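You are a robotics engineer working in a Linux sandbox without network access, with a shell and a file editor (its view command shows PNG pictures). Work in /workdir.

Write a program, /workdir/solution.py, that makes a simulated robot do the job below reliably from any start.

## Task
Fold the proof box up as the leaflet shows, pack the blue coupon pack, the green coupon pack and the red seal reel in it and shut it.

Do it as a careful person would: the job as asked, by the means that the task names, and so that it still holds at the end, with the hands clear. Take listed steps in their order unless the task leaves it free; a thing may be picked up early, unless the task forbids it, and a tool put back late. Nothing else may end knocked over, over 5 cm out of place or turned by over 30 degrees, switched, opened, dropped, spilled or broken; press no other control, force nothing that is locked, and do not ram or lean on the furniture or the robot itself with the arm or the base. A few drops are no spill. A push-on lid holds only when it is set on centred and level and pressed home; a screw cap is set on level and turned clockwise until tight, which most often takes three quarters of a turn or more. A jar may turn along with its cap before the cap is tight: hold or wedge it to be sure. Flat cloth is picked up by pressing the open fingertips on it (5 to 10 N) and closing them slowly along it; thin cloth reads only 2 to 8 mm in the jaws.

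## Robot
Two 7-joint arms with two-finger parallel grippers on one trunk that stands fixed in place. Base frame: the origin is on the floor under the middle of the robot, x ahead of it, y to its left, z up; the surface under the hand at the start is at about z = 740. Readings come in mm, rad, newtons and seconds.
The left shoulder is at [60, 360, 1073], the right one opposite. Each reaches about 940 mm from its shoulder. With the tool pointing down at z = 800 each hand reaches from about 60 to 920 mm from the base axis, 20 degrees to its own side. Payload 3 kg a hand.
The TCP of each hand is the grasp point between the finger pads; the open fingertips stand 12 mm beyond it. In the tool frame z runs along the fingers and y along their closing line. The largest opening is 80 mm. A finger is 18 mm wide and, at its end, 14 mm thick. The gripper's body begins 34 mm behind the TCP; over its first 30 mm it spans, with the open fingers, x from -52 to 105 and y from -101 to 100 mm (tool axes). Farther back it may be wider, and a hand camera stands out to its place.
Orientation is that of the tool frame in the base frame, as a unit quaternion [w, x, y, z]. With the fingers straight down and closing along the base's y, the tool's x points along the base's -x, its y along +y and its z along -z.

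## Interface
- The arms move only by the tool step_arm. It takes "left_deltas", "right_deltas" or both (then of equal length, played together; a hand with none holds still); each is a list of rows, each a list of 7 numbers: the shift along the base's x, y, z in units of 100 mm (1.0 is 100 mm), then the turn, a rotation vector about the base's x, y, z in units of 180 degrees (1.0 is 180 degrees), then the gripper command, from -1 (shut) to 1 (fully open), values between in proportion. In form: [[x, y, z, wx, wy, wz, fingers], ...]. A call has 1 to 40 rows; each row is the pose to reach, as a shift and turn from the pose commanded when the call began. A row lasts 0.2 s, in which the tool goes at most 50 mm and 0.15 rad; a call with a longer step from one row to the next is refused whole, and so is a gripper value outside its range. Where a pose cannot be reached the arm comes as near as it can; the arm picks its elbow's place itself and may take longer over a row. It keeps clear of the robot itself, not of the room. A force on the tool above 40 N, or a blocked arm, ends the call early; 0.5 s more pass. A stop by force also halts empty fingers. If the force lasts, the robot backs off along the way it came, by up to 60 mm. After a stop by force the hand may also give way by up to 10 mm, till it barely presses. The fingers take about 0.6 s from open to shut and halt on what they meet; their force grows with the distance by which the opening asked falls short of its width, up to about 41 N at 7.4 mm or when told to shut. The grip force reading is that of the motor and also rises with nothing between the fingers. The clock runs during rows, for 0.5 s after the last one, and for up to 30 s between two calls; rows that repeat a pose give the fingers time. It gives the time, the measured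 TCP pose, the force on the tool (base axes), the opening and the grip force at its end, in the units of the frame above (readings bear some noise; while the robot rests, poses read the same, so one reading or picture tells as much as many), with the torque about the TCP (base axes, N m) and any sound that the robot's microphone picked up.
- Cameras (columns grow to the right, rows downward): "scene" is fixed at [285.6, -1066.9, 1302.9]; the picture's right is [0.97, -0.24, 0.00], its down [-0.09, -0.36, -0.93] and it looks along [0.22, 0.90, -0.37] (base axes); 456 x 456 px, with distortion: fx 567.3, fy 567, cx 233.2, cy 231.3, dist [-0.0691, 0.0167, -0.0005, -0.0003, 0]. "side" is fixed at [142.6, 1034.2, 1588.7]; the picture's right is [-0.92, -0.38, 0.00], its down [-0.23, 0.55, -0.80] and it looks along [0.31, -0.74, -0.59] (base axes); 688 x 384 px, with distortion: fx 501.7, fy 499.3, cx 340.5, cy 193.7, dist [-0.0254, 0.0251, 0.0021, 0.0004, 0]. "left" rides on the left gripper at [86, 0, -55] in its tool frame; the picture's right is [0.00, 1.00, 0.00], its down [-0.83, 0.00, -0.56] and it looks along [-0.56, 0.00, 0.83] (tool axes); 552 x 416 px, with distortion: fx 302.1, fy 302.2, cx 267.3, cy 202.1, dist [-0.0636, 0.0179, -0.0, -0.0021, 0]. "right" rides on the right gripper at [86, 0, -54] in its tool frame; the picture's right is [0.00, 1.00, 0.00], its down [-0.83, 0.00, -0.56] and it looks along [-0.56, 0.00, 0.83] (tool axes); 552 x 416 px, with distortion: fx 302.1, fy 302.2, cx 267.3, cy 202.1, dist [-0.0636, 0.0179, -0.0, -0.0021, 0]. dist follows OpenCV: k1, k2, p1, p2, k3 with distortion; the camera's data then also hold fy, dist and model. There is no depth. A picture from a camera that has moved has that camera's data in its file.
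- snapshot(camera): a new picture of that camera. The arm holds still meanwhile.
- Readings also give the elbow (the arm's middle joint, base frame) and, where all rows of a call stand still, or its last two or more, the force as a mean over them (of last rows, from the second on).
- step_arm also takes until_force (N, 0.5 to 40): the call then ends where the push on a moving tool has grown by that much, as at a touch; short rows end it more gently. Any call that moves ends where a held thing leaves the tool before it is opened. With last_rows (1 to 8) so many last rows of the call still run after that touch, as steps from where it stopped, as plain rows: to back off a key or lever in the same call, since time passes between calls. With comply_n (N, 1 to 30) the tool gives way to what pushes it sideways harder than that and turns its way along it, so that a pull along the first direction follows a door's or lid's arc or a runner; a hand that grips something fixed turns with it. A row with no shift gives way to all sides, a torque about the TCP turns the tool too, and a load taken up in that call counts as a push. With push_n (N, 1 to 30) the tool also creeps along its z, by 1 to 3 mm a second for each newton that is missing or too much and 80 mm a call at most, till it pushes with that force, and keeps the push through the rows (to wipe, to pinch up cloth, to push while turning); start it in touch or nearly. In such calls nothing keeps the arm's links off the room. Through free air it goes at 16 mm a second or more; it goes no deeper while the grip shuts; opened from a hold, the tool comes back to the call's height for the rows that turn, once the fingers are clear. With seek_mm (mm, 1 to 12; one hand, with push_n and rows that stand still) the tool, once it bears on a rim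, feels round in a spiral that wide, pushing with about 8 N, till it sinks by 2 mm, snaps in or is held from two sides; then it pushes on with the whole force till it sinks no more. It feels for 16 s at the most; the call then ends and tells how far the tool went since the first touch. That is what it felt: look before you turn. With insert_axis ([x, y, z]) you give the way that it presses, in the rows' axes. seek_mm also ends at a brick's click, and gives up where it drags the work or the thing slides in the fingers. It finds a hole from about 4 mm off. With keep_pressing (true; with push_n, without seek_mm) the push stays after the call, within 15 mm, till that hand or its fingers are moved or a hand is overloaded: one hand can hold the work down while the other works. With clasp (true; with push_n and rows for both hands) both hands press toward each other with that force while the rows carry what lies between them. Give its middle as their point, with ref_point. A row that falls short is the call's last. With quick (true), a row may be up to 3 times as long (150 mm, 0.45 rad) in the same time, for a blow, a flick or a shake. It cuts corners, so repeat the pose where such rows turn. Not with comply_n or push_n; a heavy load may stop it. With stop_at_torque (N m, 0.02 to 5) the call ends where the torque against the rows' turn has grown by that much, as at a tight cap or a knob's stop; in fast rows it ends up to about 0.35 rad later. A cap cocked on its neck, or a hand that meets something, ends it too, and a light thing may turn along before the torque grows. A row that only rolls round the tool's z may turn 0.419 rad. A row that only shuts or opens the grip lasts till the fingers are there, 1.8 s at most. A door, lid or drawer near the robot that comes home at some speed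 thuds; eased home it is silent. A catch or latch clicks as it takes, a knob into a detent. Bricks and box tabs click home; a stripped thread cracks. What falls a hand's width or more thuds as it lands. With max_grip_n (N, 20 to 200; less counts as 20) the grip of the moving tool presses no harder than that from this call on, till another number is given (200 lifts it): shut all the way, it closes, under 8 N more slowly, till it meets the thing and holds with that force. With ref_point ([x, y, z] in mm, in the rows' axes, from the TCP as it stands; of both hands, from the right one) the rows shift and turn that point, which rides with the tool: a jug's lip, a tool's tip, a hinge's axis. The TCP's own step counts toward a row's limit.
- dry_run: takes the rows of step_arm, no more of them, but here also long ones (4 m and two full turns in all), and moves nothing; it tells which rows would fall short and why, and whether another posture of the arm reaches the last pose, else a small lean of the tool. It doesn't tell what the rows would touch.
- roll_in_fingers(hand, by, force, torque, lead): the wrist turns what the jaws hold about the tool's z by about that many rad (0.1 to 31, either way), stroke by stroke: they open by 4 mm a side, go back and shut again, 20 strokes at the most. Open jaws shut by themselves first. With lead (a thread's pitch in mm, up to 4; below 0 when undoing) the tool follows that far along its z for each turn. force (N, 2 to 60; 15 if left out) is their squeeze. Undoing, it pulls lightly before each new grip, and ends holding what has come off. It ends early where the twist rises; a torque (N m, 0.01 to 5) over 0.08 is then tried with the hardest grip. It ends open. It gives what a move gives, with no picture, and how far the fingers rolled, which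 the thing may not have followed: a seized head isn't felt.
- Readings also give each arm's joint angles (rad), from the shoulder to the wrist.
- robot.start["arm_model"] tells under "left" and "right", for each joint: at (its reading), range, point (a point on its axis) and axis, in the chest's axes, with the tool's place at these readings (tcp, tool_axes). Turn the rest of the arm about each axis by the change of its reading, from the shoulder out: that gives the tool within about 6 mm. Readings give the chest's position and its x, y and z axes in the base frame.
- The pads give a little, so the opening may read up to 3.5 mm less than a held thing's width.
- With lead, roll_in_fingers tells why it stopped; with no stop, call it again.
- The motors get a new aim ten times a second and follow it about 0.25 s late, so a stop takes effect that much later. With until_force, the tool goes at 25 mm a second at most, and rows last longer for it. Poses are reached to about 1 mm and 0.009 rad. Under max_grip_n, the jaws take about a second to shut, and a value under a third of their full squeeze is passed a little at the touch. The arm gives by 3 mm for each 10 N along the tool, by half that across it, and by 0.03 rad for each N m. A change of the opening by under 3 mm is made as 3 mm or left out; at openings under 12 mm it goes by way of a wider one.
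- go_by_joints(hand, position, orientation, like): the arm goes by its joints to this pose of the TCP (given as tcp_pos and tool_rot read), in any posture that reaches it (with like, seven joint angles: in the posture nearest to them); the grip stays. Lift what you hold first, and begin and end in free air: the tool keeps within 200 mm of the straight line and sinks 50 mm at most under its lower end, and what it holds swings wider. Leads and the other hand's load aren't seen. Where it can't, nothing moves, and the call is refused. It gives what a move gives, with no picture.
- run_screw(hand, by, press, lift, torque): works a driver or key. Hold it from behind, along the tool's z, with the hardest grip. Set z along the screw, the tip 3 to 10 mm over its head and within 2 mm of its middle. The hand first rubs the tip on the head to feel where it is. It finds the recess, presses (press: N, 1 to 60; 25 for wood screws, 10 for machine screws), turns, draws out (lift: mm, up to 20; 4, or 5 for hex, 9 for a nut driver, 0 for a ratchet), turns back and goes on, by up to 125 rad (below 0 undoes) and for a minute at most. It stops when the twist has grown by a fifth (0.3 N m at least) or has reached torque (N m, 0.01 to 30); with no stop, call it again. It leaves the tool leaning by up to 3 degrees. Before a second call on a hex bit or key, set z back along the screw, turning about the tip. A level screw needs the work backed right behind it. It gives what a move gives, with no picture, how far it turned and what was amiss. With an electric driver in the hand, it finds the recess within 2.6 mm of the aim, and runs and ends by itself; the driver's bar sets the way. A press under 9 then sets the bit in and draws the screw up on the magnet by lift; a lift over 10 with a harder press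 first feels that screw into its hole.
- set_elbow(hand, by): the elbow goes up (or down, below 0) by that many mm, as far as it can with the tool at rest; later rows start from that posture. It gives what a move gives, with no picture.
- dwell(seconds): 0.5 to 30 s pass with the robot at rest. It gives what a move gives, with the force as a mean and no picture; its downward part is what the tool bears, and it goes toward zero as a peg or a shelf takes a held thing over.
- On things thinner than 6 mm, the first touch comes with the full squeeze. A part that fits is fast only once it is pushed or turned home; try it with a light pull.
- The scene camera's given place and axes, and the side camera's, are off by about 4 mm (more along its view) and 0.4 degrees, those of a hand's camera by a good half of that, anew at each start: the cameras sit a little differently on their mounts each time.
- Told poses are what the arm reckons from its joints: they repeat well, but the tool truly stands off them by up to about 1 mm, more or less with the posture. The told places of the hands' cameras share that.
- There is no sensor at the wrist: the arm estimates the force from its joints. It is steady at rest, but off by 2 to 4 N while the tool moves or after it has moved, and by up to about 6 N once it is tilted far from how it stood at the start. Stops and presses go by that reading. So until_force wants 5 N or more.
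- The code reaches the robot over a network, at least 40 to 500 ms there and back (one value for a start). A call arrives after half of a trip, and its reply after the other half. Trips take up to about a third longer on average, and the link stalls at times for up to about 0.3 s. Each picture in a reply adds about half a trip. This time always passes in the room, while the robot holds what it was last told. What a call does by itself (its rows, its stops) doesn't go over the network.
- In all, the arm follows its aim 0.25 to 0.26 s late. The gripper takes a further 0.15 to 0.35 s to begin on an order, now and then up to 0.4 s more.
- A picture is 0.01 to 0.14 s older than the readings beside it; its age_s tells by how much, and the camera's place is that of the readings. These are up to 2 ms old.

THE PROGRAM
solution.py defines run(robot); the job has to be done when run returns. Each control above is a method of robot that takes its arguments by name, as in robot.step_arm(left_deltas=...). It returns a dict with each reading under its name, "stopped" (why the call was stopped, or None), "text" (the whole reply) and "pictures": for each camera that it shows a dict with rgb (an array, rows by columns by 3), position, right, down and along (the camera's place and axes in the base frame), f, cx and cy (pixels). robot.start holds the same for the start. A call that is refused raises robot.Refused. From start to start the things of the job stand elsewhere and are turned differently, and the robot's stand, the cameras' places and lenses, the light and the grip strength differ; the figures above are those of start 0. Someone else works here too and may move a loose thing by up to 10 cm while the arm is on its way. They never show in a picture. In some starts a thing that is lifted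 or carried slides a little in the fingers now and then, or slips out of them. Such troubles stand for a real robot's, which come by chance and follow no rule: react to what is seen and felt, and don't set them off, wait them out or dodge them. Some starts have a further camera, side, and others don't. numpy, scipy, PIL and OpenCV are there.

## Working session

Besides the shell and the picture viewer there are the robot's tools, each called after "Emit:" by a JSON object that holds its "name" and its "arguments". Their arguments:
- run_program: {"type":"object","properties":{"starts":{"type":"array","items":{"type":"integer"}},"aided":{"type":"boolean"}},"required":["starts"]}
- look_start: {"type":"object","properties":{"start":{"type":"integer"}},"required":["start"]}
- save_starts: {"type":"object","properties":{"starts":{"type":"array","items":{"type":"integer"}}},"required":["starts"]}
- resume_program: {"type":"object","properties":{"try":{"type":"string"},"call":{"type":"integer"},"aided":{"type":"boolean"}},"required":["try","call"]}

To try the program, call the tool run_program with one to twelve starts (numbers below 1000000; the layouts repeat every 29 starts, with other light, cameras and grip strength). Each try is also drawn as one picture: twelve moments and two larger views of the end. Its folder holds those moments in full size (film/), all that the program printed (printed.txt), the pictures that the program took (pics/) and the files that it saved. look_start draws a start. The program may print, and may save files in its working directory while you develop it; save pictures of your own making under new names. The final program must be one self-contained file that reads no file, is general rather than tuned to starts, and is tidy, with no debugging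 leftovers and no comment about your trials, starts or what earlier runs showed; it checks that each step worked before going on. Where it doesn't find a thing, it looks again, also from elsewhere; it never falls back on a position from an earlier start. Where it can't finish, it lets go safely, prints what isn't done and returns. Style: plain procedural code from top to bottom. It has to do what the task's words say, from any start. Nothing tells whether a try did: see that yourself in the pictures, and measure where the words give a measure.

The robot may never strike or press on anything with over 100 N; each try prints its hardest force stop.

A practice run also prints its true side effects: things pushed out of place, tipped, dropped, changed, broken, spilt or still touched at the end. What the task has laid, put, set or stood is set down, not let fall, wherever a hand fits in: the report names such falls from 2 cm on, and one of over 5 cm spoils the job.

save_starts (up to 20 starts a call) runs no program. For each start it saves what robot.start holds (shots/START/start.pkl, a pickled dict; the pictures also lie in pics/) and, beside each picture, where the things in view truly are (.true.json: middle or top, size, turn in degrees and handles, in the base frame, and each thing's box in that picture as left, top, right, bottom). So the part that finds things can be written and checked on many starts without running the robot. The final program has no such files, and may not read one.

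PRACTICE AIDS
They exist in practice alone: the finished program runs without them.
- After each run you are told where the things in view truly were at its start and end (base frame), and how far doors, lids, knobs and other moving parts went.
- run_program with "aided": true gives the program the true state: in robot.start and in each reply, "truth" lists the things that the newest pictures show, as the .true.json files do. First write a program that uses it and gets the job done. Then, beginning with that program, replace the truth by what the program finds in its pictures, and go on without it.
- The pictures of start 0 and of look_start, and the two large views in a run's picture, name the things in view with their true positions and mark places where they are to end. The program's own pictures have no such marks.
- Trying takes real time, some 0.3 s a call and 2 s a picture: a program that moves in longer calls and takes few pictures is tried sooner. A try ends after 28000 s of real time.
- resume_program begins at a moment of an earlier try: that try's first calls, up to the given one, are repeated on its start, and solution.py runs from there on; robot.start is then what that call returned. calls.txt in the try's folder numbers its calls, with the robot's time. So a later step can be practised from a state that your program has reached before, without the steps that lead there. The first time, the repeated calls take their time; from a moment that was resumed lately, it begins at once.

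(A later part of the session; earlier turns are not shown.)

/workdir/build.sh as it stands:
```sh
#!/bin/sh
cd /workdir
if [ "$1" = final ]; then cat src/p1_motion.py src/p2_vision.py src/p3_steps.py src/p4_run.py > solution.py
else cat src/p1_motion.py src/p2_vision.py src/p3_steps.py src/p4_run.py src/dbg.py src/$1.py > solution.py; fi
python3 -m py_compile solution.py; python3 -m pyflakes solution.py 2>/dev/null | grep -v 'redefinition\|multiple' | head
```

```bash
cd /workdir; sed -n 380,703p src/p3_steps.py
```

```text
    move({h: [on_box((at, y + aside[h], 130), axes, 60), on_box((at, y + aside[h] / 2, 80), axes, 60), on_box((at, y, z), axes, 60)]
          for h, (at, z, axes) in ready.items()})
    hold(holder, -sign * 40, y, 180, out + 180, 20)
    fold(name, hand, holder, (sign * x, y), length, 180, most, seconds=seconds)
    move({h: [shifted(h, UP * (85 - tip(h)[2])), shifted(h, (0, aside[h], 130 - tip(h)[2]))] for h in aside})
    locate()


SIDES = ("near side", "far side")
WINGS = ("near wing", "far wing")


def fold_side(name):
    fold_lengthwise(name, 91.5, 0, 48, 154, 10)


def fold_wing(name):
    fold_lengthwise(name, 87, 228, 40, 158, 6)


def turn_ear_in(sign_x, sign_y):
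    """Pushes an ear in with the shut fingers, then squeezes it against its side so that it stays."""
    squeeze = [(100, 22), (110, 17), (120, 12), (128, 8), (136, 5), (143, 3)]
    squeeze += [(149, 2), (155, 1.5), (161, 1.5)] if sign_y > 0 else [(143, 2), (143, 1.5)]

    def pose(inward, onward, width, height=32):
        lean = np.clip(-inward / 2, 0, 15) if sign_x < 0 else 0
        return on_box((sign_x * (91.5 - inward), sign_y * (83 + onward), height), tool(270, 0, lean), width)

    def face(angle, radius):
        cos, sin = cos_sin(angle)
        return radius * sin - 1.5 * cos, radius * cos + 1.5 * sin + 9

    go(RIGHT, pose(-38, 42, 0, 90), pose(-38, 42, 0, 54))
    go(RIGHT, pose(-38, 42, 0), step=12)
    way = [pose(-27, 42, 0)] + [pose(face(angle, 34)[0] - 14, face(angle, 34)[1], 0) for angle in range(0, 76, 15)]
    go(RIGHT, *way, pose(14, 15, 0), pose(7, 15, 0))
    grip(RIGHT, 62)
    way = []
    for angle, gap in squeeze:
        inward, onward = face(angle, 38)
        middle, width = (inward - gap) / 2, inward + gap
        way.append(pose(middle, onward, width))
    go(RIGHT, *way, way[-1], way[-1])
    wait(5 if sign_y > 0 else 3)
    go(RIGHT, *[pose(middle, onward, width + 12)] * 2,
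       *[pose(middle + 20 * t, onward, width + 12 + (68 - width) * t) for t in (0.25, 0.5, 0.75, 1, 1, 1)])
    go(RIGHT, shifted(RIGHT, UP * 58))


EARS = {"near back ear": (-1, 1), "far back ear": (1, 1), "far front ear": (1, -1), "near front ear": (-1, -1)}


def ears_out():
    """A back ear has to stay square at least, or its lower edge wedges the back wall."""
    return [name for name in EARS if S.angles[name] < (90 if "back" in name else 70)]


def fold_ears():
    move({LEFT: [on_box((0, 285, 130), tool(90, 90, 20), 80)], RIGHT: [on_box((-60, -30, 130), tool(270), 0)]})
    hold(LEFT, 0, 280, 90, 90, 20)
    may_change(*ears_out(), angles=(0, 15, 45, 90))
    S.fixed.update(EARS)
    for name in ears_out():
        turn_ear_in(*EARS[name])
        S.angles[name] = 90
    let_up(LEFT)
    locate()


FRONT = ("front wall", "wall top", "inner wall")


def raise_front():
    """Lifts the front wall and what hangs on it off the table."""
    move({LEFT: [on_box((0, 100, 130), tool(180), 0)], RIGHT: [on_box((0, -210, 130), tool(270), 80)]})
    hold(LEFT, 0, 30, 180, 90, 8, width=0)
    may_change("front wall")
    under = pry(RIGHT, LEFT, (0, -86.5), 270, 103.8, 270, push=8, width=80)
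    for angle in (5.5, 8, 12, 17):
        go(RIGHT, raising(under, 103.8, angle), step=3)
    go(RIGHT, *[raising(under, 103.8 - angle / 15, angle) for angle in range(24, 61, 6)], step=8)
    go(RIGHT, shifted(RIGHT, (0, -64, 5)), step=10)
    let_up(LEFT)
    locate()


def roll_front():
    """Stands the front wall up, turns its top over the ears and latches the inner wall's tabs."""
    move({LEFT: [on_box((0, 215, 130), tool(90, 90, 20), 80)], RIGHT: [on_box((0, -220, 130), tool(180), 0)]})
    hold(LEFT, 0, 200, 90, 90, 20)
    may_change(*FRONT)

    def pose(y, height, width, lean=0):
        return on_box((0, y, height), tool(180, 270, lean), width, (0, width / 2, 12))

    def face(angle, radius):
        cos, sin = cos_sin(angle)
        cos_half, sin_half = cos_sin(angle / 2)
        return -86.5 + 6.8 * sin_half + radius * sin - 1.5 * cos, 49.5 + 6.8 * cos_half + radius * cos + 1.5 * sin

    go(RIGHT, pose(-220, 110, 0, 15), pose(-220, 25, 0, 15))
    go(RIGHT, pose(-215, 10, 0, 15), step=8)
    way = []
    for angle in range(10, 91, 8):
        cos, sin = cos_sin(angle)
        way.append(pose(-100.5 - 100 * cos - 1.5 * sin, max(10, 100 * sin - 13), 0, 15 * min(1, (90 - angle) / 30)))
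    go(RIGHT, *way)
    way = [face(angle, 32 + angle / 8) for angle in range(10, 91, 10)]
    go(RIGHT, *[pose(y - 14, height, 0) for y, height in way])
    go(RIGHT, *[pose(*face(90, 31), width) for width in (15, 30, 45, 56, 56, 56, 56)])
    way = []
    for angle, gap, radius in ((100, 16, 32), (110, 12, 33), (120, 8, 34), (130, 5, 35),
                               (140, 3, 37), (148, 2, 39), (154, 2, 41), (158, 2, 42)):
        y, height = face(angle, radius)
        way.append(pose(y, height, y + 88 + gap))
    for _ in range(8):
        if not go(RIGHT, *way, until_force=16, step=4):
            break
        passed = sum(position[2] > measured(RIGHT)[0][2] for position, _, _ in way)
        way = way[max(0, passed - 1):]
        go(RIGHT, shifted(RIGHT, UP * 3))
    let_up(LEFT)
    go(RIGHT, pose(-57, 12, 33), pose(-57, 8.5, 33), pose(-57, 8.5, 33), step=2)
    go(RIGHT, *[pose(width - 89, 8.5, width) for width in (28, 28, 23, 23, 18, 18, 14, 14)])
    for _ in range(6):
        if not latched():
            with suppress(Trouble):
                latch()
    grip(RIGHT, 80)
    rise(RIGHT, 75)
    S.angles.update(dict.fromkeys(FRONT, 90))
    if latched():
        S.angles.update(dict.fromkeys(SIDES, 89.5))
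        S.fixed.update(FRONT + SIDES)
        may_change()
    locate()


def latch():
    """The jaws bring the tabs to their slots and hold them there lightly while the palm presses them home."""
    go(RIGHT, *[on_box((0, -83, 9.5), tool(180), 16)] * 2, max_grip_n=200)
    grip(RIGHT, 0)
    grip(RIGHT, 0, max_grip_n=20)
    touch(RIGHT, shifted(RIGHT, -UP * 18), push=28)
    grip(RIGHT, 13, max_grip_n=200)
    touch(RIGHT, shifted(RIGHT, -UP * 12), push=22)


def latched():
    """Each of the inner wall's two tabs clicks as it takes."""
    return S.clicks >= 2


LID_STATES = [{"back wall": wall, "lid": lid} for wall, lid in
              ((2, 4), (12, 6), (25, 12), (40, 25), (10, 45), (50, 45), (65, 55), (85, 35), (85, 60), (90, 75), (90, 90))]


def hold_tray():
    height = max(130, box_height() + 30)
    move({LEFT: [on_box((0, 340, height), tool(90), 46)], RIGHT: [on_box((0, -115, height), tool(270, 270, 40), 80)]})
    hold(RIGHT, 0, -85, 270, 270, 40, top=51)
    S.unsure = [LID_STATES]


def behind_lid(outward, height, _square, lean):
    return on_box((0, 86.5 + outward, height), tool(90, 90, lean), 46, (-9, 0, 12))


def bearing(length, angle, overlap, under=behind_lid):
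    """The pose of the fingers that bear the lid at this angle, `overlap` in from the lid's end."""
    wall_cos, wall_sin = cos_sin(np.interp(angle, [0, 30, 90, 130, 180], [0, 18, 64, 88, 90]))
    cos, sin = cos_sin(angle)
    lean = np.interp(angle, [2, 8, 14, 20, 90, 130, 150, 180], [0, 10, 30, 45, 45, 30, 15, 8])
    back_cos, back_sin = cos_sin(max(angle, 90 - lean))
    return under(48 * wall_cos + length * cos + 1.5 * sin - overlap * back_cos,
                 1 + 48 * wall_sin + length * sin - 1.5 * cos - overlap * back_sin,
                 np.clip((angle - 18) / 12, 0, 1), lean)


def lid_angle():
    return S.angles["back wall"] + S.angles["lid"]


def start_lid(length, gap):
    """Gets the fingertips under the lid's end and raises it a little. Deeper in, it would butt on the pads' ledge."""
    if lid_angle() > 57 or 48 * cos_sin(S.angles["back wall"])[1] + length * cos_sin(lid_angle())[1] > 18:
        go(LEFT, behind_lid(length + 80, 80, 1, 25), behind_lid(length + 80, 22, 1, 25))
        go(LEFT, behind_lid(length + 70, 11, 1, 25), behind_lid(length + 43, 11, 1, 25), step=8)
        go(LEFT, *[bearing(length, angle, 12) for angle in (12, 14, 17, 20, 25, 30)], step=10)
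    else:
        under = pry(LEFT, RIGHT, (0, 86.5), 90, 48 + length, 90, push=6.5, gap=gap)
        for angle in (4, 7, 10):
            go(LEFT, bearing(length, angle, 5.5, under), step=5)
        go(LEFT, *[bearing(length, angle, 5.5, under) for angle in (12, 14, 17, 20)],
           bearing(length, 25, 9, under), bearing(length, 30, 12, under), step=10)


def back_wall_seen():
    """How far the back wall has come up with the lid that the fingers bear; the lid's own crease may give instead."""
    _, y, z = tip(LEFT, (-9, 0, 12))
    choices = [{"back wall": wall, "lid": np.degrees(np.arctan2(z - 48 * sin - 1.5, y - 48 * cos - 88)) - wall}
               for wall in range(15, 86, 5) for cos, sin in [cos_sin(wall)]]
    seen = likeliest([look(LEFT), look(RIGHT)], choices + LID_STATES[:5])
    if seen not in choices:
        raise Trouble("the lid has slipped off the fingers")
    return seen["back wall"]


def swing_back_wall_up(length, gap):
    """Raises the back wall by swinging the lid, and tells whether it followed. If not, the fingers end behind it."""
    if lid_angle() >= 85:
        go(LEFT, behind_lid(120, 130, 1, 35), behind_lid(75, 35, 1, 35))
        return False
    start_lid(length, gap)
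    bent = (S.angles["lid"] / 14) ** 2
    for angles, least in (((40, 50, 60, 70, 70), 38), ((80, 90, 97, 105, 105), 68)):
        go(LEFT, *[bearing(length, angle, np.interp(angle, [45, 70], [12, 20]) + bent) for angle in angles], step=20)
        if back_wall_seen() < least:
            go(LEFT, behind_lid(43, length - 34, 1, 45), behind_lid(43, 80, 1, 45), behind_lid(46, 35, 1, 35), step=12)
            return False
    go(LEFT, bearing(length, 115, 20), bearing(length, 125, 20), step=20)
    return True


def push_back_wall_up():
    """Takes the wall up by the lid's crease, then pushes it upright."""
    go(LEFT, *[behind_lid(*np.multiply(cos_sin(angle), 48) + (1.5, 18.5), 1, 35) for angle in range(20, 71, 10)],
       behind_lid(10, 44, 1, 35), behind_lid(1, 43, 1, 35), step=6)
    wait(3)


def lid_lies_back():
    return abs(S.angles["back wall"]) + abs(S.angles["lid"]) < 20


def fold_back_wall():
    """Stands the back wall up, then lays the lid back to have its wings and flap folded."""
    hold_tray()
    if not S.wall_folded:
        if swing_back_wall_up(202, 7):
            back = [bearing(202, angle, 20) for angle in range(115, 44, -10)]
        else:
            push_back_wall_up()
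            back = [behind_lid(60, 45, 1, 35)]
        S.wall_folded = True
        go(LEFT, *back, on_box((0, 360, 130), tool(90, 90, 30), 46), step=30)
    arc = [np.multiply(cos_sin(angle), 190 + angle / 3) + (86.5, 3) for angle in range(100, 9, -15)]
    go(LEFT, on_box((0, 360, 275), tool(90), 80), on_box((0, arc[0][0], 275), tool(90), 80))
    go(LEFT, *[on_box((0, y, height), tool(90), 80) for y, height in arc], on_box((0, 275, 12), tool(90), 80), step=25)
    touch(LEFT, on_box((0, 275, -3), tool(90), 80), push=10)
    wait(4)
    rise(LEFT, 60)
    let_up(RIGHT)
    S.angles.update(LID_STATES[0])
    locate()


def fold_flap():
    """The flap is left a little open, so that it springs against the front wall and keeps the lid shut."""
    move({LEFT: [on_box((0, 355, 130), tool(90), 46)], RIGHT: [on_box((0, 170, 130), tool(270, 270, 15), 80)]})
    hold(RIGHT, 0, 200, 270, 270, 15)
    fold("flap", LEFT, RIGHT, (0, 297.7), 38.8, 90, 120, lean=22)
    locate()


def lid_at(*angles):
    """Poses of the fingers on the lid, near its hinge, where they leave room for the other hand at the flap."""
    return [bearing(164, angle, 100) for angle in angles]


def before_flap(y, height):
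    return on_box((0, y, height), tool(270, 270, 40), 80, (-9, 0, 12))


def swing_lid():
    """Brings the lid over the tray. The back wall has to stand first, or the wings catch on the ears."""
    hold_tray()
    if swing_back_wall_up(164, 28):
        onward = [bearing(164, angle, 20) for angle in (133, 142, 150, 158)]
    else:
        push_back_wall_up()
        go(LEFT, behind_lid(1, 50, 1, 35), behind_lid(-10, 78, 1, 35), behind_lid(-30, 85, 1, 30), behind_lid(-49, 96, 1, 25), step=6)
        onward = lid_at(143, 150, 157)
    let_up(RIGHT)
    go(RIGHT, before_flap(-145, 90))
    go(LEFT, *onward, step=8)


def tuck_flap():
    """One hand bears down on the lid while the other nudges the flap on till it drops in behind the front wall."""
    go(LEFT, *lid_at(161), step=8)
    go(RIGHT, before_flap(-110, 90), before_flap(-90, 86), before_flap(-78, 76), step=4)
    move({LEFT: lid_at(164), RIGHT: [before_flap(-74, 64.5)]}, step=2)
    go(LEFT, *lid_at(168, 173, 173), step=1.5)
    for y in range(-72, -49, 2):
        if measured(LEFT)[0][2] - S.aim[LEFT][0][2] < 4:
            go(RIGHT, before_flap(y - 16, 66), before_flap(-135, 90), step=4)
            return
        go(RIGHT, *[before_flap(y, 64.5)] * 2)
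    raise Trouble("the flap does not go in")


def shut():
    """Swings the lid over, tucks its flap in and presses it level with the front wall."""
    if lid_angle() < 140:
        swing_lid()
    else:
        move({LEFT: [behind_lid(20, 170, 1, 20)], RIGHT: [before_flap(-170, 190), before_flap(-135, 90)]})
    S.unsure = [LID_STATES, [{"flap": angle} for angle in (25, 45, 65, 90)]]
    if lid_angle() < 168:
        tuck_flap()
    move({LEFT: lid_at(177, 177), RIGHT: [before_flap(-160, 110), before_flap(-230, 150)]}, step=10)
    wait(5)
    go(LEFT, behind_lid(-70, 75, 1, 8), on_box((0, -76, 75), tool(90), 46), on_box((0, -76, 62), tool(90), 46), step=20)
    touch(LEFT, on_box((0, -76, 45), tool(90), 46), push=15)
    wait(5)
    let_up(LEFT)
    S.angles.update(LID_STATES[-1], flap=90)
    locate()


def is_shut():
    return lid_angle() > 176
```

```bash
cd /workdir; cat src/p4_run.py; cat src/dbg.py; cat src/t2.py src/t3.py
```

```text
# ---------------------------------------------------------------- the job

def let_go():
    """After a trouble: puts back what a hand still holds, and draws the fingers out and up."""
    for hand in (LEFT, RIGHT):
        resync(hand)
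    if S.held:
        hand, name, axes = S.held
        S.lost.add(name)
        if opening(hand) > ITEMS[name].width - 6:
            with suppress(Trouble):
                set_down(S.places[name], axes, 0, max(tip(hand)[2], 30))
        if S.held and opening(hand) > ITEMS[name].width - 6:
            with suppress(Trouble):
                touch(hand, shifted(hand, UP * (4 - tip(hand)[2])), step=4)
        S.held = None
    for hand in (LEFT, RIGHT):
        with suppress(Trouble):
            grip(hand, min(80, opening(hand) + 10), max_grip_n=200)
            if tip(hand)[2] < 200:
                position, axes, width = S.aim[hand]
                go(hand, (position - 45 * axes[:, 2], axes, width), step=10)
        resync(hand)
    with suppress(Trouble):
        lift_hands(240)


def persist(done, step, *arguments, tries=4, squarely=True):
    """Repeats a step until it is seen to be done; tells whether it is."""
    for _ in range(tries):
        try:
            if S.troubled:
                locate()
                S.troubled = False
            if done():
                return True
            if squarely and not lies_well(1.5):
                for _ in range(3):
                    if not lies_well():
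                        slide_box()
            step(*arguments)
        except Trouble as trouble:
            print(f"{' '.join((step.__name__, *arguments)).replace('_', ' ')}: {trouble}")
            let_go()
            S.troubled = True
    with suppress(Trouble):
        if S.troubled:
            locate()
            S.troubled = False
    return not S.troubled and done()


def begin(robot):
    S.robot, S.reply, S.mirror = robot, robot.start, np.ones(3)
    S.aim = {hand: (*measured(hand), min(80, opening(hand))) for hand in (LEFT, RIGHT)}
    S.mount, S.grey = {LEFT: np.zeros(6), RIGHT: np.zeros(6)}, {}
    S.box, S.angles, S.fixed, S.unsure = np.zeros(3), dict.fromkeys(PANELS, 0.0), set(), []
    S.places, S.lost, S.off_seat, S.held = {}, set(), {}, None
    S.clicks, S.surveys = 0, 0
    S.troubled = S.calibrated = S.wall_folded = False


def take_stock():
    """Finds the blank, the items, the table's edge and what else stands about."""
    views = find_box_anew(known=False)
    if cos_sin(S.box[2])[0] < 0:
        set_mirror(-S.mirror[1])
        views = find_box_anew(known=False)
    S.box[2] = (S.box[2] + 180) % 360 - 180
    S.box = fit_box(views, S.box, S.angles, calibrate=True)[0]
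    S.places = {name: search_item(views, name) for name in ITEMS}
    for name in ITEMS:
        if S.places[name] is None:
            find_item_anew(name)
    S.edge = table_edge(views)
    S.clutter = clutter(views)
    S.goal = work_pose()
    locate()


def do_the_job():
    """Gives what could not be done, or None."""
    for tries_left in (2, 1, 0):
        try:
            take_stock()
            break
        except Trouble as trouble:
            if not tries_left:
                return f"{trouble}; nothing is folded or packed"
    for name in ITEMS:
        persist(lambda: not in_the_way(name), park, name, squarely=False)
    persist(lies_well, slide_box, tries=5, squarely=False)
    persist(lambda: S.calibrated, calibrate_cameras, tries=2)

    for name in SIDES:
        if not persist(lambda: S.angles[name] > 80, fold_side, name):
            return f"the {name} is not up; the box is not folded, packed or shut"
    if not persist(lambda: not ears_out(), fold_ears) and min(S.angles[name] for name in EARS) < 70:
        return "the ears are not in; the box is not folded, packed or shut"
    if not persist(lambda: S.angles["front wall"] > 9, raise_front):
        return "the front wall is not up; the box is not folded, packed or shut"
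    if not persist(latched, roll_front, tries=3) and S.angles["front wall"] < 84:
        return "the front wall is not latched; the box is not folded, packed or shut"
    persist(lambda: S.wall_folded and lid_lies_back(), fold_back_wall, tries=3)
    for name in WINGS:
        if not persist(lambda: S.angles[name] > 82, fold_wing, name):
            return f"the lid's {name} is not folded; the box is not packed or shut"
    if not persist(lambda: S.angles["flap"] > 55, fold_flap, squarely=False):
        return "the lid's flap is not folded; the box is not packed or shut"

    for name in ITEMS:
        persist(lambda: S.off_seat.get(name, np.inf) < 5, pack, name, squarely=False)
        if S.off_seat.get(name, np.inf) > 20:
            return f"the {name} is not in the box; the box is not shut"
    if not persist(is_shut, shut, tries=3, squarely=False):
        return "the lid is not shut"
    return None if latched() else "the front wall's tabs were not heard to latch"


def run(robot):
    begin(robot)
    left_undone = do_the_job()
    with suppress(Trouble):
        lift_hands(200)
    print(f"Not done: {left_undone}." if left_undone else "The box is folded, packed and shut.")

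# ---------------------------------------------------------------- DEBUG (not part of the final file)
import pickle, traceback, sys
np.set_printoptions(suppress=True, precision=1, linewidth=150)
D = SimpleNamespace(T={}, n=0, log=[], seen=set(), calls=0, elbows=False)
import builtins
def print(*a):
    with open('dbg.txt','a') as f: builtins.print(*a,file=f)
    if str(a[0]).startswith(('RESULT','ABORTED')): builtins.print(*a)
def _caller():
    names=[f.name for f in traceback.extract_stack() if f.filename==__file__ and not f.name.startswith('_') and f.name not in('run','move','go','touch','step_arm','snapshot','dwell','<module>','<lambda>','<listcomp>','<dictcomp>','attempt','call','look','look_with_both','overlook')]
    return '/'.join(names[-3:])
def elbow_swing(hand):
    shoulder = np.array(S.robot.start["arm_model"][arm(hand)]["point"][0]) + S.reply["chest position"]
    reach = np.cross(np.array(S.reply[arm(hand) + "_tcp_pos"]) - shoulder, UP)
    return abs((S.reply[arm(hand) + "_elbow"] - shoulder) @ reach) / np.linalg.norm(reach)
class _Proxy:
    def __init__(s, robot): s.r=robot; s.start=dict(robot.start); s.start.setdefault('arm_model',{'left':{'point':[[60,360,0]]},'right':{'point':[[60,-360,0]]}}); s.Refused=robot.Refused; s._note(robot.start)
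    def _note(s, r):
        if r.get('truth'):
            D.seen=set()
            for t in r['truth']:
                n=t['name'].replace('proof box ',''); D.T[n]=t; D.seen.add(n)
    def __getattr__(s, name):
        def call(**kw):
            r=getattr(s.r,name)(**kw); s._note(r); D.calls+=1
            if name=='snapshot':
                D.n+=1
                pic={k:v for k,v in r['pictures'][kw['camera']].items() if k!='rgb'}
                D.log.append(dict(call=D.calls,cam=kw['camera'],pic=pic,truth=r.get('truth'),who=_caller(),mirror=S.mirror[1],box=np.array(S.box),angles=dict(getattr(S,'angles',{})),
                                  reply={k:v for k,v in S.reply.items() if k not in('pictures','truth','text','arm_model')}))
                pickle.dump(D.log,open('log.pkl','wb'))
            elif name=='step_arm':
                extra=[l for l in r['text'].split('\n') if not l.startswith(('time','left_','right_','chest','stopped','left joints','right joints','stops so far','truth'))]
                bad='out of reach' in r['text'] or (r['stopped'] and 'as much' not in r['stopped'])
                if bad or any('thud' in l or 'click' in l for l in extra):
                    print(f"  #{D.calls} [{r['time']:.0f}] {_caller()}", (r['stopped'] or '')[:100], *[l[:160] for l in extra], *[(h[0],np.array(r[h+'_tcp_pos']).round().tolist(),r[h+'_force']) for h in ('left','right') if h+'_deltas' in kw])
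            if name=='go_by_joints': print(f'  #{D.calls} go_by_joints',kw['hand'],r['stopped'] or '')
            if D.elbows and name!='snapshot' and name!='dry_run' and 'left_elbow' in r:
                S.reply=r
                for h in (LEFT,RIGHT):
                    e=elbow_swing(h)
                    if abs(e-D.sw.get(h,0))>70: print(f'  #{D.calls} {_caller()} {name} {h} elbow swing {e:.0f}',r[arm(h)+'_joint angles']); D.sw[h]=e
            return r
        return call
_PIV={'right side':(91.5,0),'left side':(-91.5,0),'front wall':(0,-86.5),'back wall':(0,86.5)}
def _truebox():
    T={n:D.T[n] for n in D.seen}; m=S.mirror[1]
    P=[(0,0)] if 'proof box' in T else []; Q=[T['proof box']['centre'][:2]] if P else []
    for n in _PIV:
        if n in T: P.append(_PIV[n]); Q.append(T[n]['pivot'][:2])
    if 'lid' in T and abs(T.get('back wall',{'now':9})['now'])<3: P.append((0,134.5)); Q.append(T['lid']['pivot'][:2])
    if 'lid flap' in T and abs(T['lid flap']['pivot'][2]-741.5)<8: P.append((0,297.7)); Q.append(T['lid flap']['pivot'][:2])
    if len(P)<3: return None
    P=np.array(P,float)@[1,1j]; Q=np.array(Q,float)@[1,1j]
    e=np.sum((Q-Q.mean())*np.conj(P-P.mean())); e/=abs(e); o=Q.mean()-e*P.mean(); yaw=np.degrees(np.angle(e))
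    if m<0: yaw=(180-yaw+180)%360-180
    return np.array([o.real,o.imag*m,yaw])
def _state():
    return ' '.join((''.join(x[0] for x in k.split()) if k!='lid' else k)+'=%d'%round(t['now']) for k,t in sorted(D.T.items()) if 'now' in t and k in D.seen and abs(t['now'])>0.6)
_begin=begin
def begin(robot):
    P=_Proxy(robot)
    if 'left_tcp_pos' not in P.start: P.start.update({k:v for k,v in robot.dwell(seconds=0.5).items() if k!='pictures'}); D.calls+=1
    _begin(P)
_locate=locate
def locate():
    try: v=_locate()
    finally:
        t=_truebox(); ab=lambda k:(''.join(x[0] for x in k.split()) if k not in('lid','flap') else k)
        tr={k:x for k,x in (y.split('=') for y in _state().split())}; new=' '.join(f'{k}={x}' for k,x in tr.items() if abs(int(x)-int(D.tr.get(k,0)))>1); D.tr.update(tr)
        print(f'#{D.calls} {_caller().replace("/locate","").replace("do_the_job/","").replace("persist/","")}:',S.box,'err',(S.box-t) if t is not None else '','|',' '.join('%s=%d'%(ab(k),round(a)) for k,a in S.angles.items() if a and k not in S.fixed),'| TRUE',new)
        D.states[D.calls]=pickle.loads(pickle.dumps({k:v for k,v in vars(S).items() if k not in('robot','reply')})); pickle.dump(D.states,open('states.pkl','wb'))
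    return v
D.states={}; D.sw={}; D.tr={}
_sight_closely=sight_closely
def sight_closely(hand,name):
    r=_sight_closely(hand,name); t=D.T.get(name)
    print(f'  #{D.calls} sight {name[:4]}',S.places[name],round(r),'err',(S.places[name]-np.array(t['centre'][:2])*S.mirror[:2],round(t['centre'][2]),round((r-t['yaw']*S.mirror[1]+90)%180-90) if 'yaw' in t else '') if t else '')
    return r
_let_go=let_go
def let_go():
    e=sys.exc_info()[1]
    print('  TROUBLE',D.calls,[(f.name,f.lineno) for f in traceback.extract_tb(e.__traceback__)][1:] if e else ''); S.robot.r.snapshot(camera='scene'); D.calls+=1
    D.troubles+=1
    if D.troubles>D.max_troubles: raise SystemExit
    _let_go()
D.troubles=0; D.max_troubles=4
_take_stock=take_stock
def take_stock():
    _take_stock(); print('stock: goal',S.goal,'edge',S.edge,{k[:4]:v.round().tolist() for k,v in S.places.items()})
def _resume(robot,run,call,**more):
    global take_stock,in_the_way
    D.calls=call; begin(robot); st=pickle.load(open(f'/workdir/runs/{run}/states.pkl','rb'))[call]; vars(S).update(st); vars(S).update(more)
    take_stock=lambda:None
    if S.calibrated: in_the_way=lambda n:False
def _peek(h,tag=''):
    look(h); print('  peek',D.calls,tag,_truebox(),_state(),'tilt',D.T.get('proof box',{}).get('tilt'),force(LEFT),force(RIGHT))
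def _fine(h,tag=''):
    look(h); T=D.T; print('  fine',D.calls,tag,' '.join('%s=%.1f'%(''.join(x[0] for x in k.split()),t['now']) for k,t in sorted(T.items()) if 'now' in t and k in D.seen and abs(t['now'])>3),'| tip',tip(other(h)),'w',opening(other(h)),S.reply[arm(other(h))+'_grip_force'],force(other(h)),'clicks',S.clicks)
def _job():
    try: print('RESULT',do_the_job()); lift_hands(200)
    except SystemExit: print('ABORTED')
def _trace(hand,eye,names,scene=False):
    """peek after each move of `hand` made inside the named functions"""
    global move
    inner=move
    def traced(ways,**kw):
        r=inner(ways,**kw)
        st=[f for f in traceback.extract_stack() if f.name in names]
        if st and list(ways)==[hand] and sum(f.name=='traced' for f in traceback.extract_stack())==1:
            _fine(eye,f'L{st[-1].lineno} {"STOP" if r else ""}')
            if scene: S.robot.r.snapshot(camera='scene'); D.calls+=1
        return r
    move=traced
def _lidtrace(names):
    global move
    inner=move
    def traced(ways,**kw):
        try: r=inner(ways,**kw)
        finally:
            st=[f for f in traceback.extract_stack() if f.name in names]
            if st and sum(f.name=='traced' for f in traceback.extract_stack())==1 and not any(f.name in('start_lid','hold_tray','locate') for f in traceback.extract_stack()):
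                S.robot.snapshot(camera='scene'); T=D.T; m=S.mirror
                g=lambda n:(round(T[n]['now'],1) if n in D.seen else None)
                pv=lambda n:(to_box((np.array(T[n]['pivot'])-UP*740)*m)[1:] if n in D.seen else None)
                print(f'  {D.calls} L{st[-1].lineno}',list(ways)[0][0],'bw',_bw(),'lid',g('lid'),'lf',g('lid flap'),'ears',g('left back ear'),g('right back ear'),'tilt',T.get('proof box',{}).get('tilt'),'fwY',pv('front wall'),'flaphinge',pv('lid flap'),'L',tip(LEFT,(-9,0,12))[1:],force(LEFT)[1:],'R',tip(RIGHT,(-9,0,12))[1:],force(RIGHT)[1:])
        return r
    move=traced
def _bw():
    """back wall angle from the truth, also where the wall itself is not in view"""
    T=D.T
    if 'back wall' in D.seen: return round(T['back wall']['now'],1)
    if 'lid' in D.seen: return round(float(np.degrees(np.arcsin(np.clip((T['lid']['pivot'][2]-741.5)/48,-1,1)))))
_back_wall_seen=back_wall_seen
def back_wall_seen():
    r=_back_wall_seen(); print(f'  #{D.calls} back_wall_seen',r,'true',_bw(),D.T['lid']['now']); D.checks+=1; return 0 if D.checks==D.force_fallback else r
D.force_fallback=0; D.checks=0
def run(robot):
    begin(robot); _job()
def run(robot):
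    _resume(robot,'107_start38',125)
    _trace(RIGHT,LEFT,['turn_ear_in'])
    fold_ears(); print({n:S.angles[n] for n in EARS})
```

```bash
cd /workdir; ./build.sh t2
```

```text
(no output)
```

Emit:
{"name": "run_program", "arguments": {"starts": [38,61,65,68,69,71,73,74,76,78,83,85], "aided": true}}

```text
start 38: the program ran to its end; ended at 740 s after 459 calls; force stops 1, the hardest at 40 N; side effects: none; picture: runs/110_start38/film.png
truly, at the start (base frame, mm): proof box middle [449.0, -12.0, 741.0], turned -20.0 degrees; blue coupon pack middle [780.0, 338.0, 750.0], turned -168.0 degrees; proof box inside top [449.0, -10.0, 743.0], turned -20.0 degrees; green coupon pack middle [512.0, 357.0, 750.0], turned -8.0 degrees; red seal reel middle [530.0, -259.0, 751.0], turned -112.0 degrees; proof box lid flap middle [558.0, 286.0, 741.0], turned to 0.0 degrees (shut 90.0, open 0.0); proof box left lid wing middle [425.0, 230.0, 741.0], turned to 0.0 degrees (shut 90.0, open 0.0); proof box lid middle [523.0, 191.0, 741.0], turned to 0.0 degrees (shut 90.0, open 0.0); proof box right front ear middle [519.0, -157.0, 741.0], turned to -0.0 degrees (shut 90.0, open 0.0); proof box right side middle [558.0, -52.0, 741.0], turned to 0.0 degrees (shut 90.0, open 0.0); proof box left back ear middle [378.0, 131.0, 741.0], turned to 0.0 degrees (shut 90.0, open 0.0); proof box front wall middle [411.0, -116.0, 741.0], turned to -0.0 degrees (shut 90.0, open 0.0); proof box wall top middle [401.0, -142.0, 741.0], turned to -0.0 degrees (shut 90.0, open 0.0); leaflet middle [800.0, 2.0, 873.0], turned -80.0 degrees; proof box right lid wing middle [624.0, 158.0, 741.0], turned to 0.0 degrees (shut 90.0, open 0.0); proof box back wall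 middle [487.0, 92.0, 741.0], turned to -0.0 degrees (shut 90.0, open 0.0)
truly, at the end (base frame, mm): proof box middle [479.0, -129.0, 741.0], turned -4.0 degrees; proof box inside top [479.0, -127.0, 743.0], turned -4.0 degrees; green coupon pack middle [505.0, -158.0, 753.0], turned -4.0 degrees; red seal reel middle [426.0, -145.0, 754.0], turned -116.0 degrees; proof box wall top middle [474.0, -212.0, 790.0], turned to 88.3 degrees (shut 90.0, open 0.0); proof box lid middle [480.0, -121.0, 789.0], turned to 92.7 degrees (shut 90.0, open 0.0); proof box lid flap middle [474.0, -204.0, 770.0], turned to 86.9 degrees (shut 90.0, open 0.0); proof box inner wall middle [474.0, -208.0, 766.0], turned to 90.9 degrees (shut 90.0, open 0.0); proof box front wall middle [474.0, -215.0, 766.0], turned to 89.4 degrees (shut 90.0, open 0.0); proof box right front ear middle [536.0, -216.0, 766.0], turned to 89.6 degrees (shut 90.0, open 0.0); proof box right lid wing middle [567.0, -130.0, 771.0], turned to 88.7 degrees (shut 90.0, open 0.0); proof box right side middle [571.0, -135.0, 766.0], turned to 89.2 degrees (shut 90.0, open 0.0); proof box left front ear middle [411.0, -208.0, 766.0], turned to 89.6 degrees (shut 90.0, open 0.0); proof box left lid wing middle [392.0, -119.0, 771.0], turned to 88.4 degrees (shut 90.0, open 0.0); proof box left side middle [388.0, -123.0, 766.0], turned to 89.2 degrees (shut 90.0, open 0.0); proof box back wall middle [485.0, -41.0, 766.0], turned to 87.3 degrees (shut 90.0, open 0.0)
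truly, parts that move: proof box lid flap turns from 90 (shut) to 0 (open) degrees: 0 at the start, 0 to 119.5 on the way, 86.9 at the end; proof box left lid wing turns from 90 (shut) to 0 (open) degrees: 0 at the start, 0 to 151.2 on the way, 88.4 at the end; proof box lid turns from 90 (shut) to 0 (open) degrees: 0 at the start, -0.1 to 92.7 on the way, 92.7 at the end; proof box right front ear turns from 90 (shut) to 0 (open) degrees: -0 at the start, -26 to 142.3 on the way, 89.6 at the end; proof box right side turns from 90 (shut) to 0 (open) degrees: 0 at the start, 0 to 145.5 on the way, 89.2 at the end; proof box left back ear turns from 90 (shut) to 0 (open) degrees: 0 at the start, -23.3 to 162.1 on the way, 89.4 at the end; proof box front wall turns from 90 (shut) to 0 (open) degrees: -0 at the start, -0 to 91.8 on the way, 89.4 at the end; proof box wall top turns from 90 (shut) to 0 (open) degrees: -0 at the start, -0 to 97.2 on the way, 88.3 at the end
RESULT None

start 61: the program ran to its end; ended at 997 s after 502 calls; force stops 1, the hardest at 40 N; side effects: none; picture: runs/110_start61/film.png
truly, at the start (base frame, mm): proof box middle [687.0, -70.0, 741.0], turned 11.0 degrees; blue coupon pack middle [582.0, 476.0, 750.0], turned 107.0 degrees; proof box inside top [686.0, -69.0, 743.0], turned 11.0 degrees; green coupon pack middle [789.0, 371.0, 750.0], turned 68.0 degrees; red seal reel middle [589.0, -322.0, 751.0], turned 131.0 degrees; proof box lid flap middle [627.0, 241.0, 741.0], turned to 0.0 degrees (shut 90.0, open 0.0); proof box lid middle [646.0, 142.0, 741.0], turned to 0.0 degrees (shut 90.0, open 0.0); proof box left lid wing middle [542.0, 125.0, 741.0], turned to 0.0 degrees (shut 90.0, open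 0.0); proof box left front ear middle [595.0, -202.0, 741.0], turned to -0.0 degrees (shut 90.0, open 0.0); proof box right lid wing middle [749.0, 165.0, 741.0], turned to 0.0 degrees (shut 90.0, open 0.0); proof box front wall middle [708.0, -179.0, 741.0], turned to -0.0 degrees (shut 90.0, open 0.0); proof box wall top middle [713.0, -206.0, 741.0], turned to -0.0 degrees (shut 90.0, open 0.0); proof box inner wall middle [718.0, -232.0, 741.0], turned to 0.0 degrees (shut 90.0, open 0.0); proof box left side middle [573.0, -92.0, 741.0], turned to 0.0 degrees (shut 90.0, open 0.0); proof box back wall middle [666.0, 38.0, 741.0], turned to -0.0 degrees (shut 90.0, open 0.0); proof box left back ear middle [553.0, 16.0, 741.0], turned to 0.0 degrees (shut 90.0, open 0.0)
truly, at the end (base frame, mm): proof box middle [580.0, -121.0, 741.0], turned 1.0 degrees; blue coupon pack middle [597.0, -79.0, 753.0], turned -177.0 degrees; proof box inside top [580.0, -120.0, 743.0], turned 1.0 degrees; green coupon pack middle [611.0, -148.0, 753.0], turned -178.0 degrees; red seal reel middle [527.0, -141.0, 754.0], turned 132.0 degrees; proof box wall top middle [582.0, -205.0, 790.0], turned to 90.5 degrees (shut 90.0, open 0.0); proof box lid middle [580.0, -114.0, 789.0], turned to 92.8 degrees (shut 90.0, open 0.0); proof box lid flap middle [582.0, -197.0, 769.0], turned to 86.8 degrees (shut 90.0, open 0.0); proof box inner wall middle [582.0, -201.0, 766.0], turned to 88.7 degrees (shut 90.0, open 0.0); proof box front wall middle [582.0, -208.0, 766.0], turned to 89.4 degrees (shut 90.0, open 0.0); proof box right front ear middle [645.0, -203.0, 766.0], turned to 89.6 degrees (shut 90.0, open 0.0); proof box right lid wing middle [668.0, -115.0, 771.0], turned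 to 88.6 degrees (shut 90.0, open 0.0); proof box left front ear middle [519.0, -206.0, 766.0], turned to 89.6 degrees (shut 90.0, open 0.0); proof box right side middle [672.0, -119.0, 766.0], turned to 89.2 degrees (shut 90.0, open 0.0); proof box left lid wing middle [493.0, -119.0, 771.0], turned to 88.6 degrees (shut 90.0, open 0.0); proof box left side middle [488.0, -123.0, 766.0], turned to 89.2 degrees (shut 90.0, open 0.0)
truly, parts that move: proof box lid flap turns from 90 (shut) to 0 (open) degrees: 0 at the start, 0 to 119.8 on the way, 86.8 at the end; proof box lid turns from 90 (shut) to 0 (open) degrees: 0 at the start, -0.2 to 92.8 on the way, 92.8 at the end; proof box left lid wing turns from 90 (shut) to 0 (open) degrees: 0 at the start, 0 to 151.6 on the way, 88.6 at the end; proof box left front ear turns from 90 (shut) to 0 (open) degrees: -0 at the start, -23.7 to 145.7 on the way, 89.6 at the end; proof box right lid wing turns from 90 (shut) to 0 (open) degrees: 0 at the start, 0 to 151.6 on the way, 88.6 at the end; proof box front wall turns from 90 (shut) to 0 (open) degrees: -0 at the start, -0 to 90.9 on the way, 89.4 at the end; proof box wall top turns from 90 (shut) to 0 (open) degrees: -0 at the start, -0 to 97.4 on the way, 90.5 at the end; proof box inner wall turns from 90 (shut) to 0 (open) degrees: 0 at the start, 0 to 109.3 on the way, 88.7 at the end
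RESULT None

start 65: the program ran to its end; ended at 911 s after 490 calls; force stops 1, the hardest at 40 N; side effects: none; picture: runs/110_start65/film.png
truly, at the start (base frame, mm): proof box middle [498.0, -153.0, 741.0], turned 30.0 degrees; blue coupon pack middle [459.0, 312.0, 750.0], turned 147.0 degrees; proof box inside top [497.0, -151.0, 743.0], turned 30.0 degrees; green coupon pack middle [710.0, 266.0, 750.0], turned -63.0 degrees; red seal reel middle [542.0, -433.0, 751.0], turned 127.0 degrees; proof box wall top middle [567.0, -273.0, 741.0], turned to -0.0 degrees (shut 90.0, open 0.0); proof box inner wall middle [580.0, -296.0, 741.0], turned to -0.0 degrees (shut 90.0, open 0.0); proof box front wall middle [553.0, -249.0, 741.0], turned to -0.0 degrees (shut 90.0, open 0.0); proof box left front ear middle [453.0, -307.0, 741.0], turned to -0.0 degrees (shut 90.0, open 0.0); proof box right front ear middle [654.0, -193.0, 741.0], turned to -0.0 degrees (shut 90.0, open 0.0); proof box left side middle [398.0, -210.0, 741.0], turned to 0.0 degrees (shut 90.0, open 0.0); proof box right side middle [599.0, -95.0, 741.0], turned to 0.0 degrees (shut 90.0, open 0.0); proof box right lid wing middle [481.0, 90.0, 741.0], turned to 0.0 degrees (shut 90.0, open 0.0); proof box back wall middle [443.0, -56.0, 741.0], turned to -0.0 degrees (shut 90.0, open 0.0); proof box left back ear middle [343.0, -114.0, 741.0], turned to 0.0 degrees (shut 90.0, open 0.0); proof box right back ear middle [544.0, 0.0, 741.0], turned to 0.0 degrees (shut 90.0, open 0.0)
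truly, at the end (base frame, mm): proof box middle [507.0, -112.0, 741.0], turned 1.0 degrees; proof box inside top [507.0, -110.0, 743.0], turned 1.0 degrees; red seal reel middle [454.0, -133.0, 754.0], turned 128.0 degrees; proof box wall top middle [508.0, -196.0, 790.0], turned to 88.4 degrees (shut 90.0, open 0.0); proof box lid middle [507.0, -105.0, 790.0], turned to 92.6 degrees (shut 90.0, open 0.0); proof box lid flap middle [508.0, -187.0, 770.0], turned to 87.0 degrees (shut 90.0, open 0.0); proof box inner wall middle [508.0, -192.0, 766.0], turned to 90.8 degrees (shut 90.0, open 0.0); proof box front wall middle [508.0, -199.0, 766.0], turned to 89.4 degrees (shut 90.0, open 0.0); proof box right front ear middle [571.0, -195.0, 766.0], turned to 89.6 degrees (shut 90.0, open 0.0); proof box right lid wing middle [595.0, -107.0, 771.0], turned to 89.0 degrees (shut 90.0, open 0.0); proof box left front ear middle [446.0, -196.0, 766.0], turned to 89.6 degrees (shut 90.0, open 0.0); proof box right side middle [599.0, -111.0, 766.0], turned to 89.2 degrees (shut 90.0, open 0.0); proof box left lid wing middle [420.0, -109.0, 771.0], turned to 89.0 degrees (shut 90.0, open 0.0); proof box left side middle [416.0, -113.0, 766.0], turned to 89.2 degrees (shut 90.0, open 0.0); proof box back wall middle [507.0, -24.0, 766.0], turned to 87.3 degrees (shut 90.0, open 0.0); proof box right back ear middle [571.0, -28.0, 766.0], turned to 89.4 degrees (shut 90.0, open 0.0)
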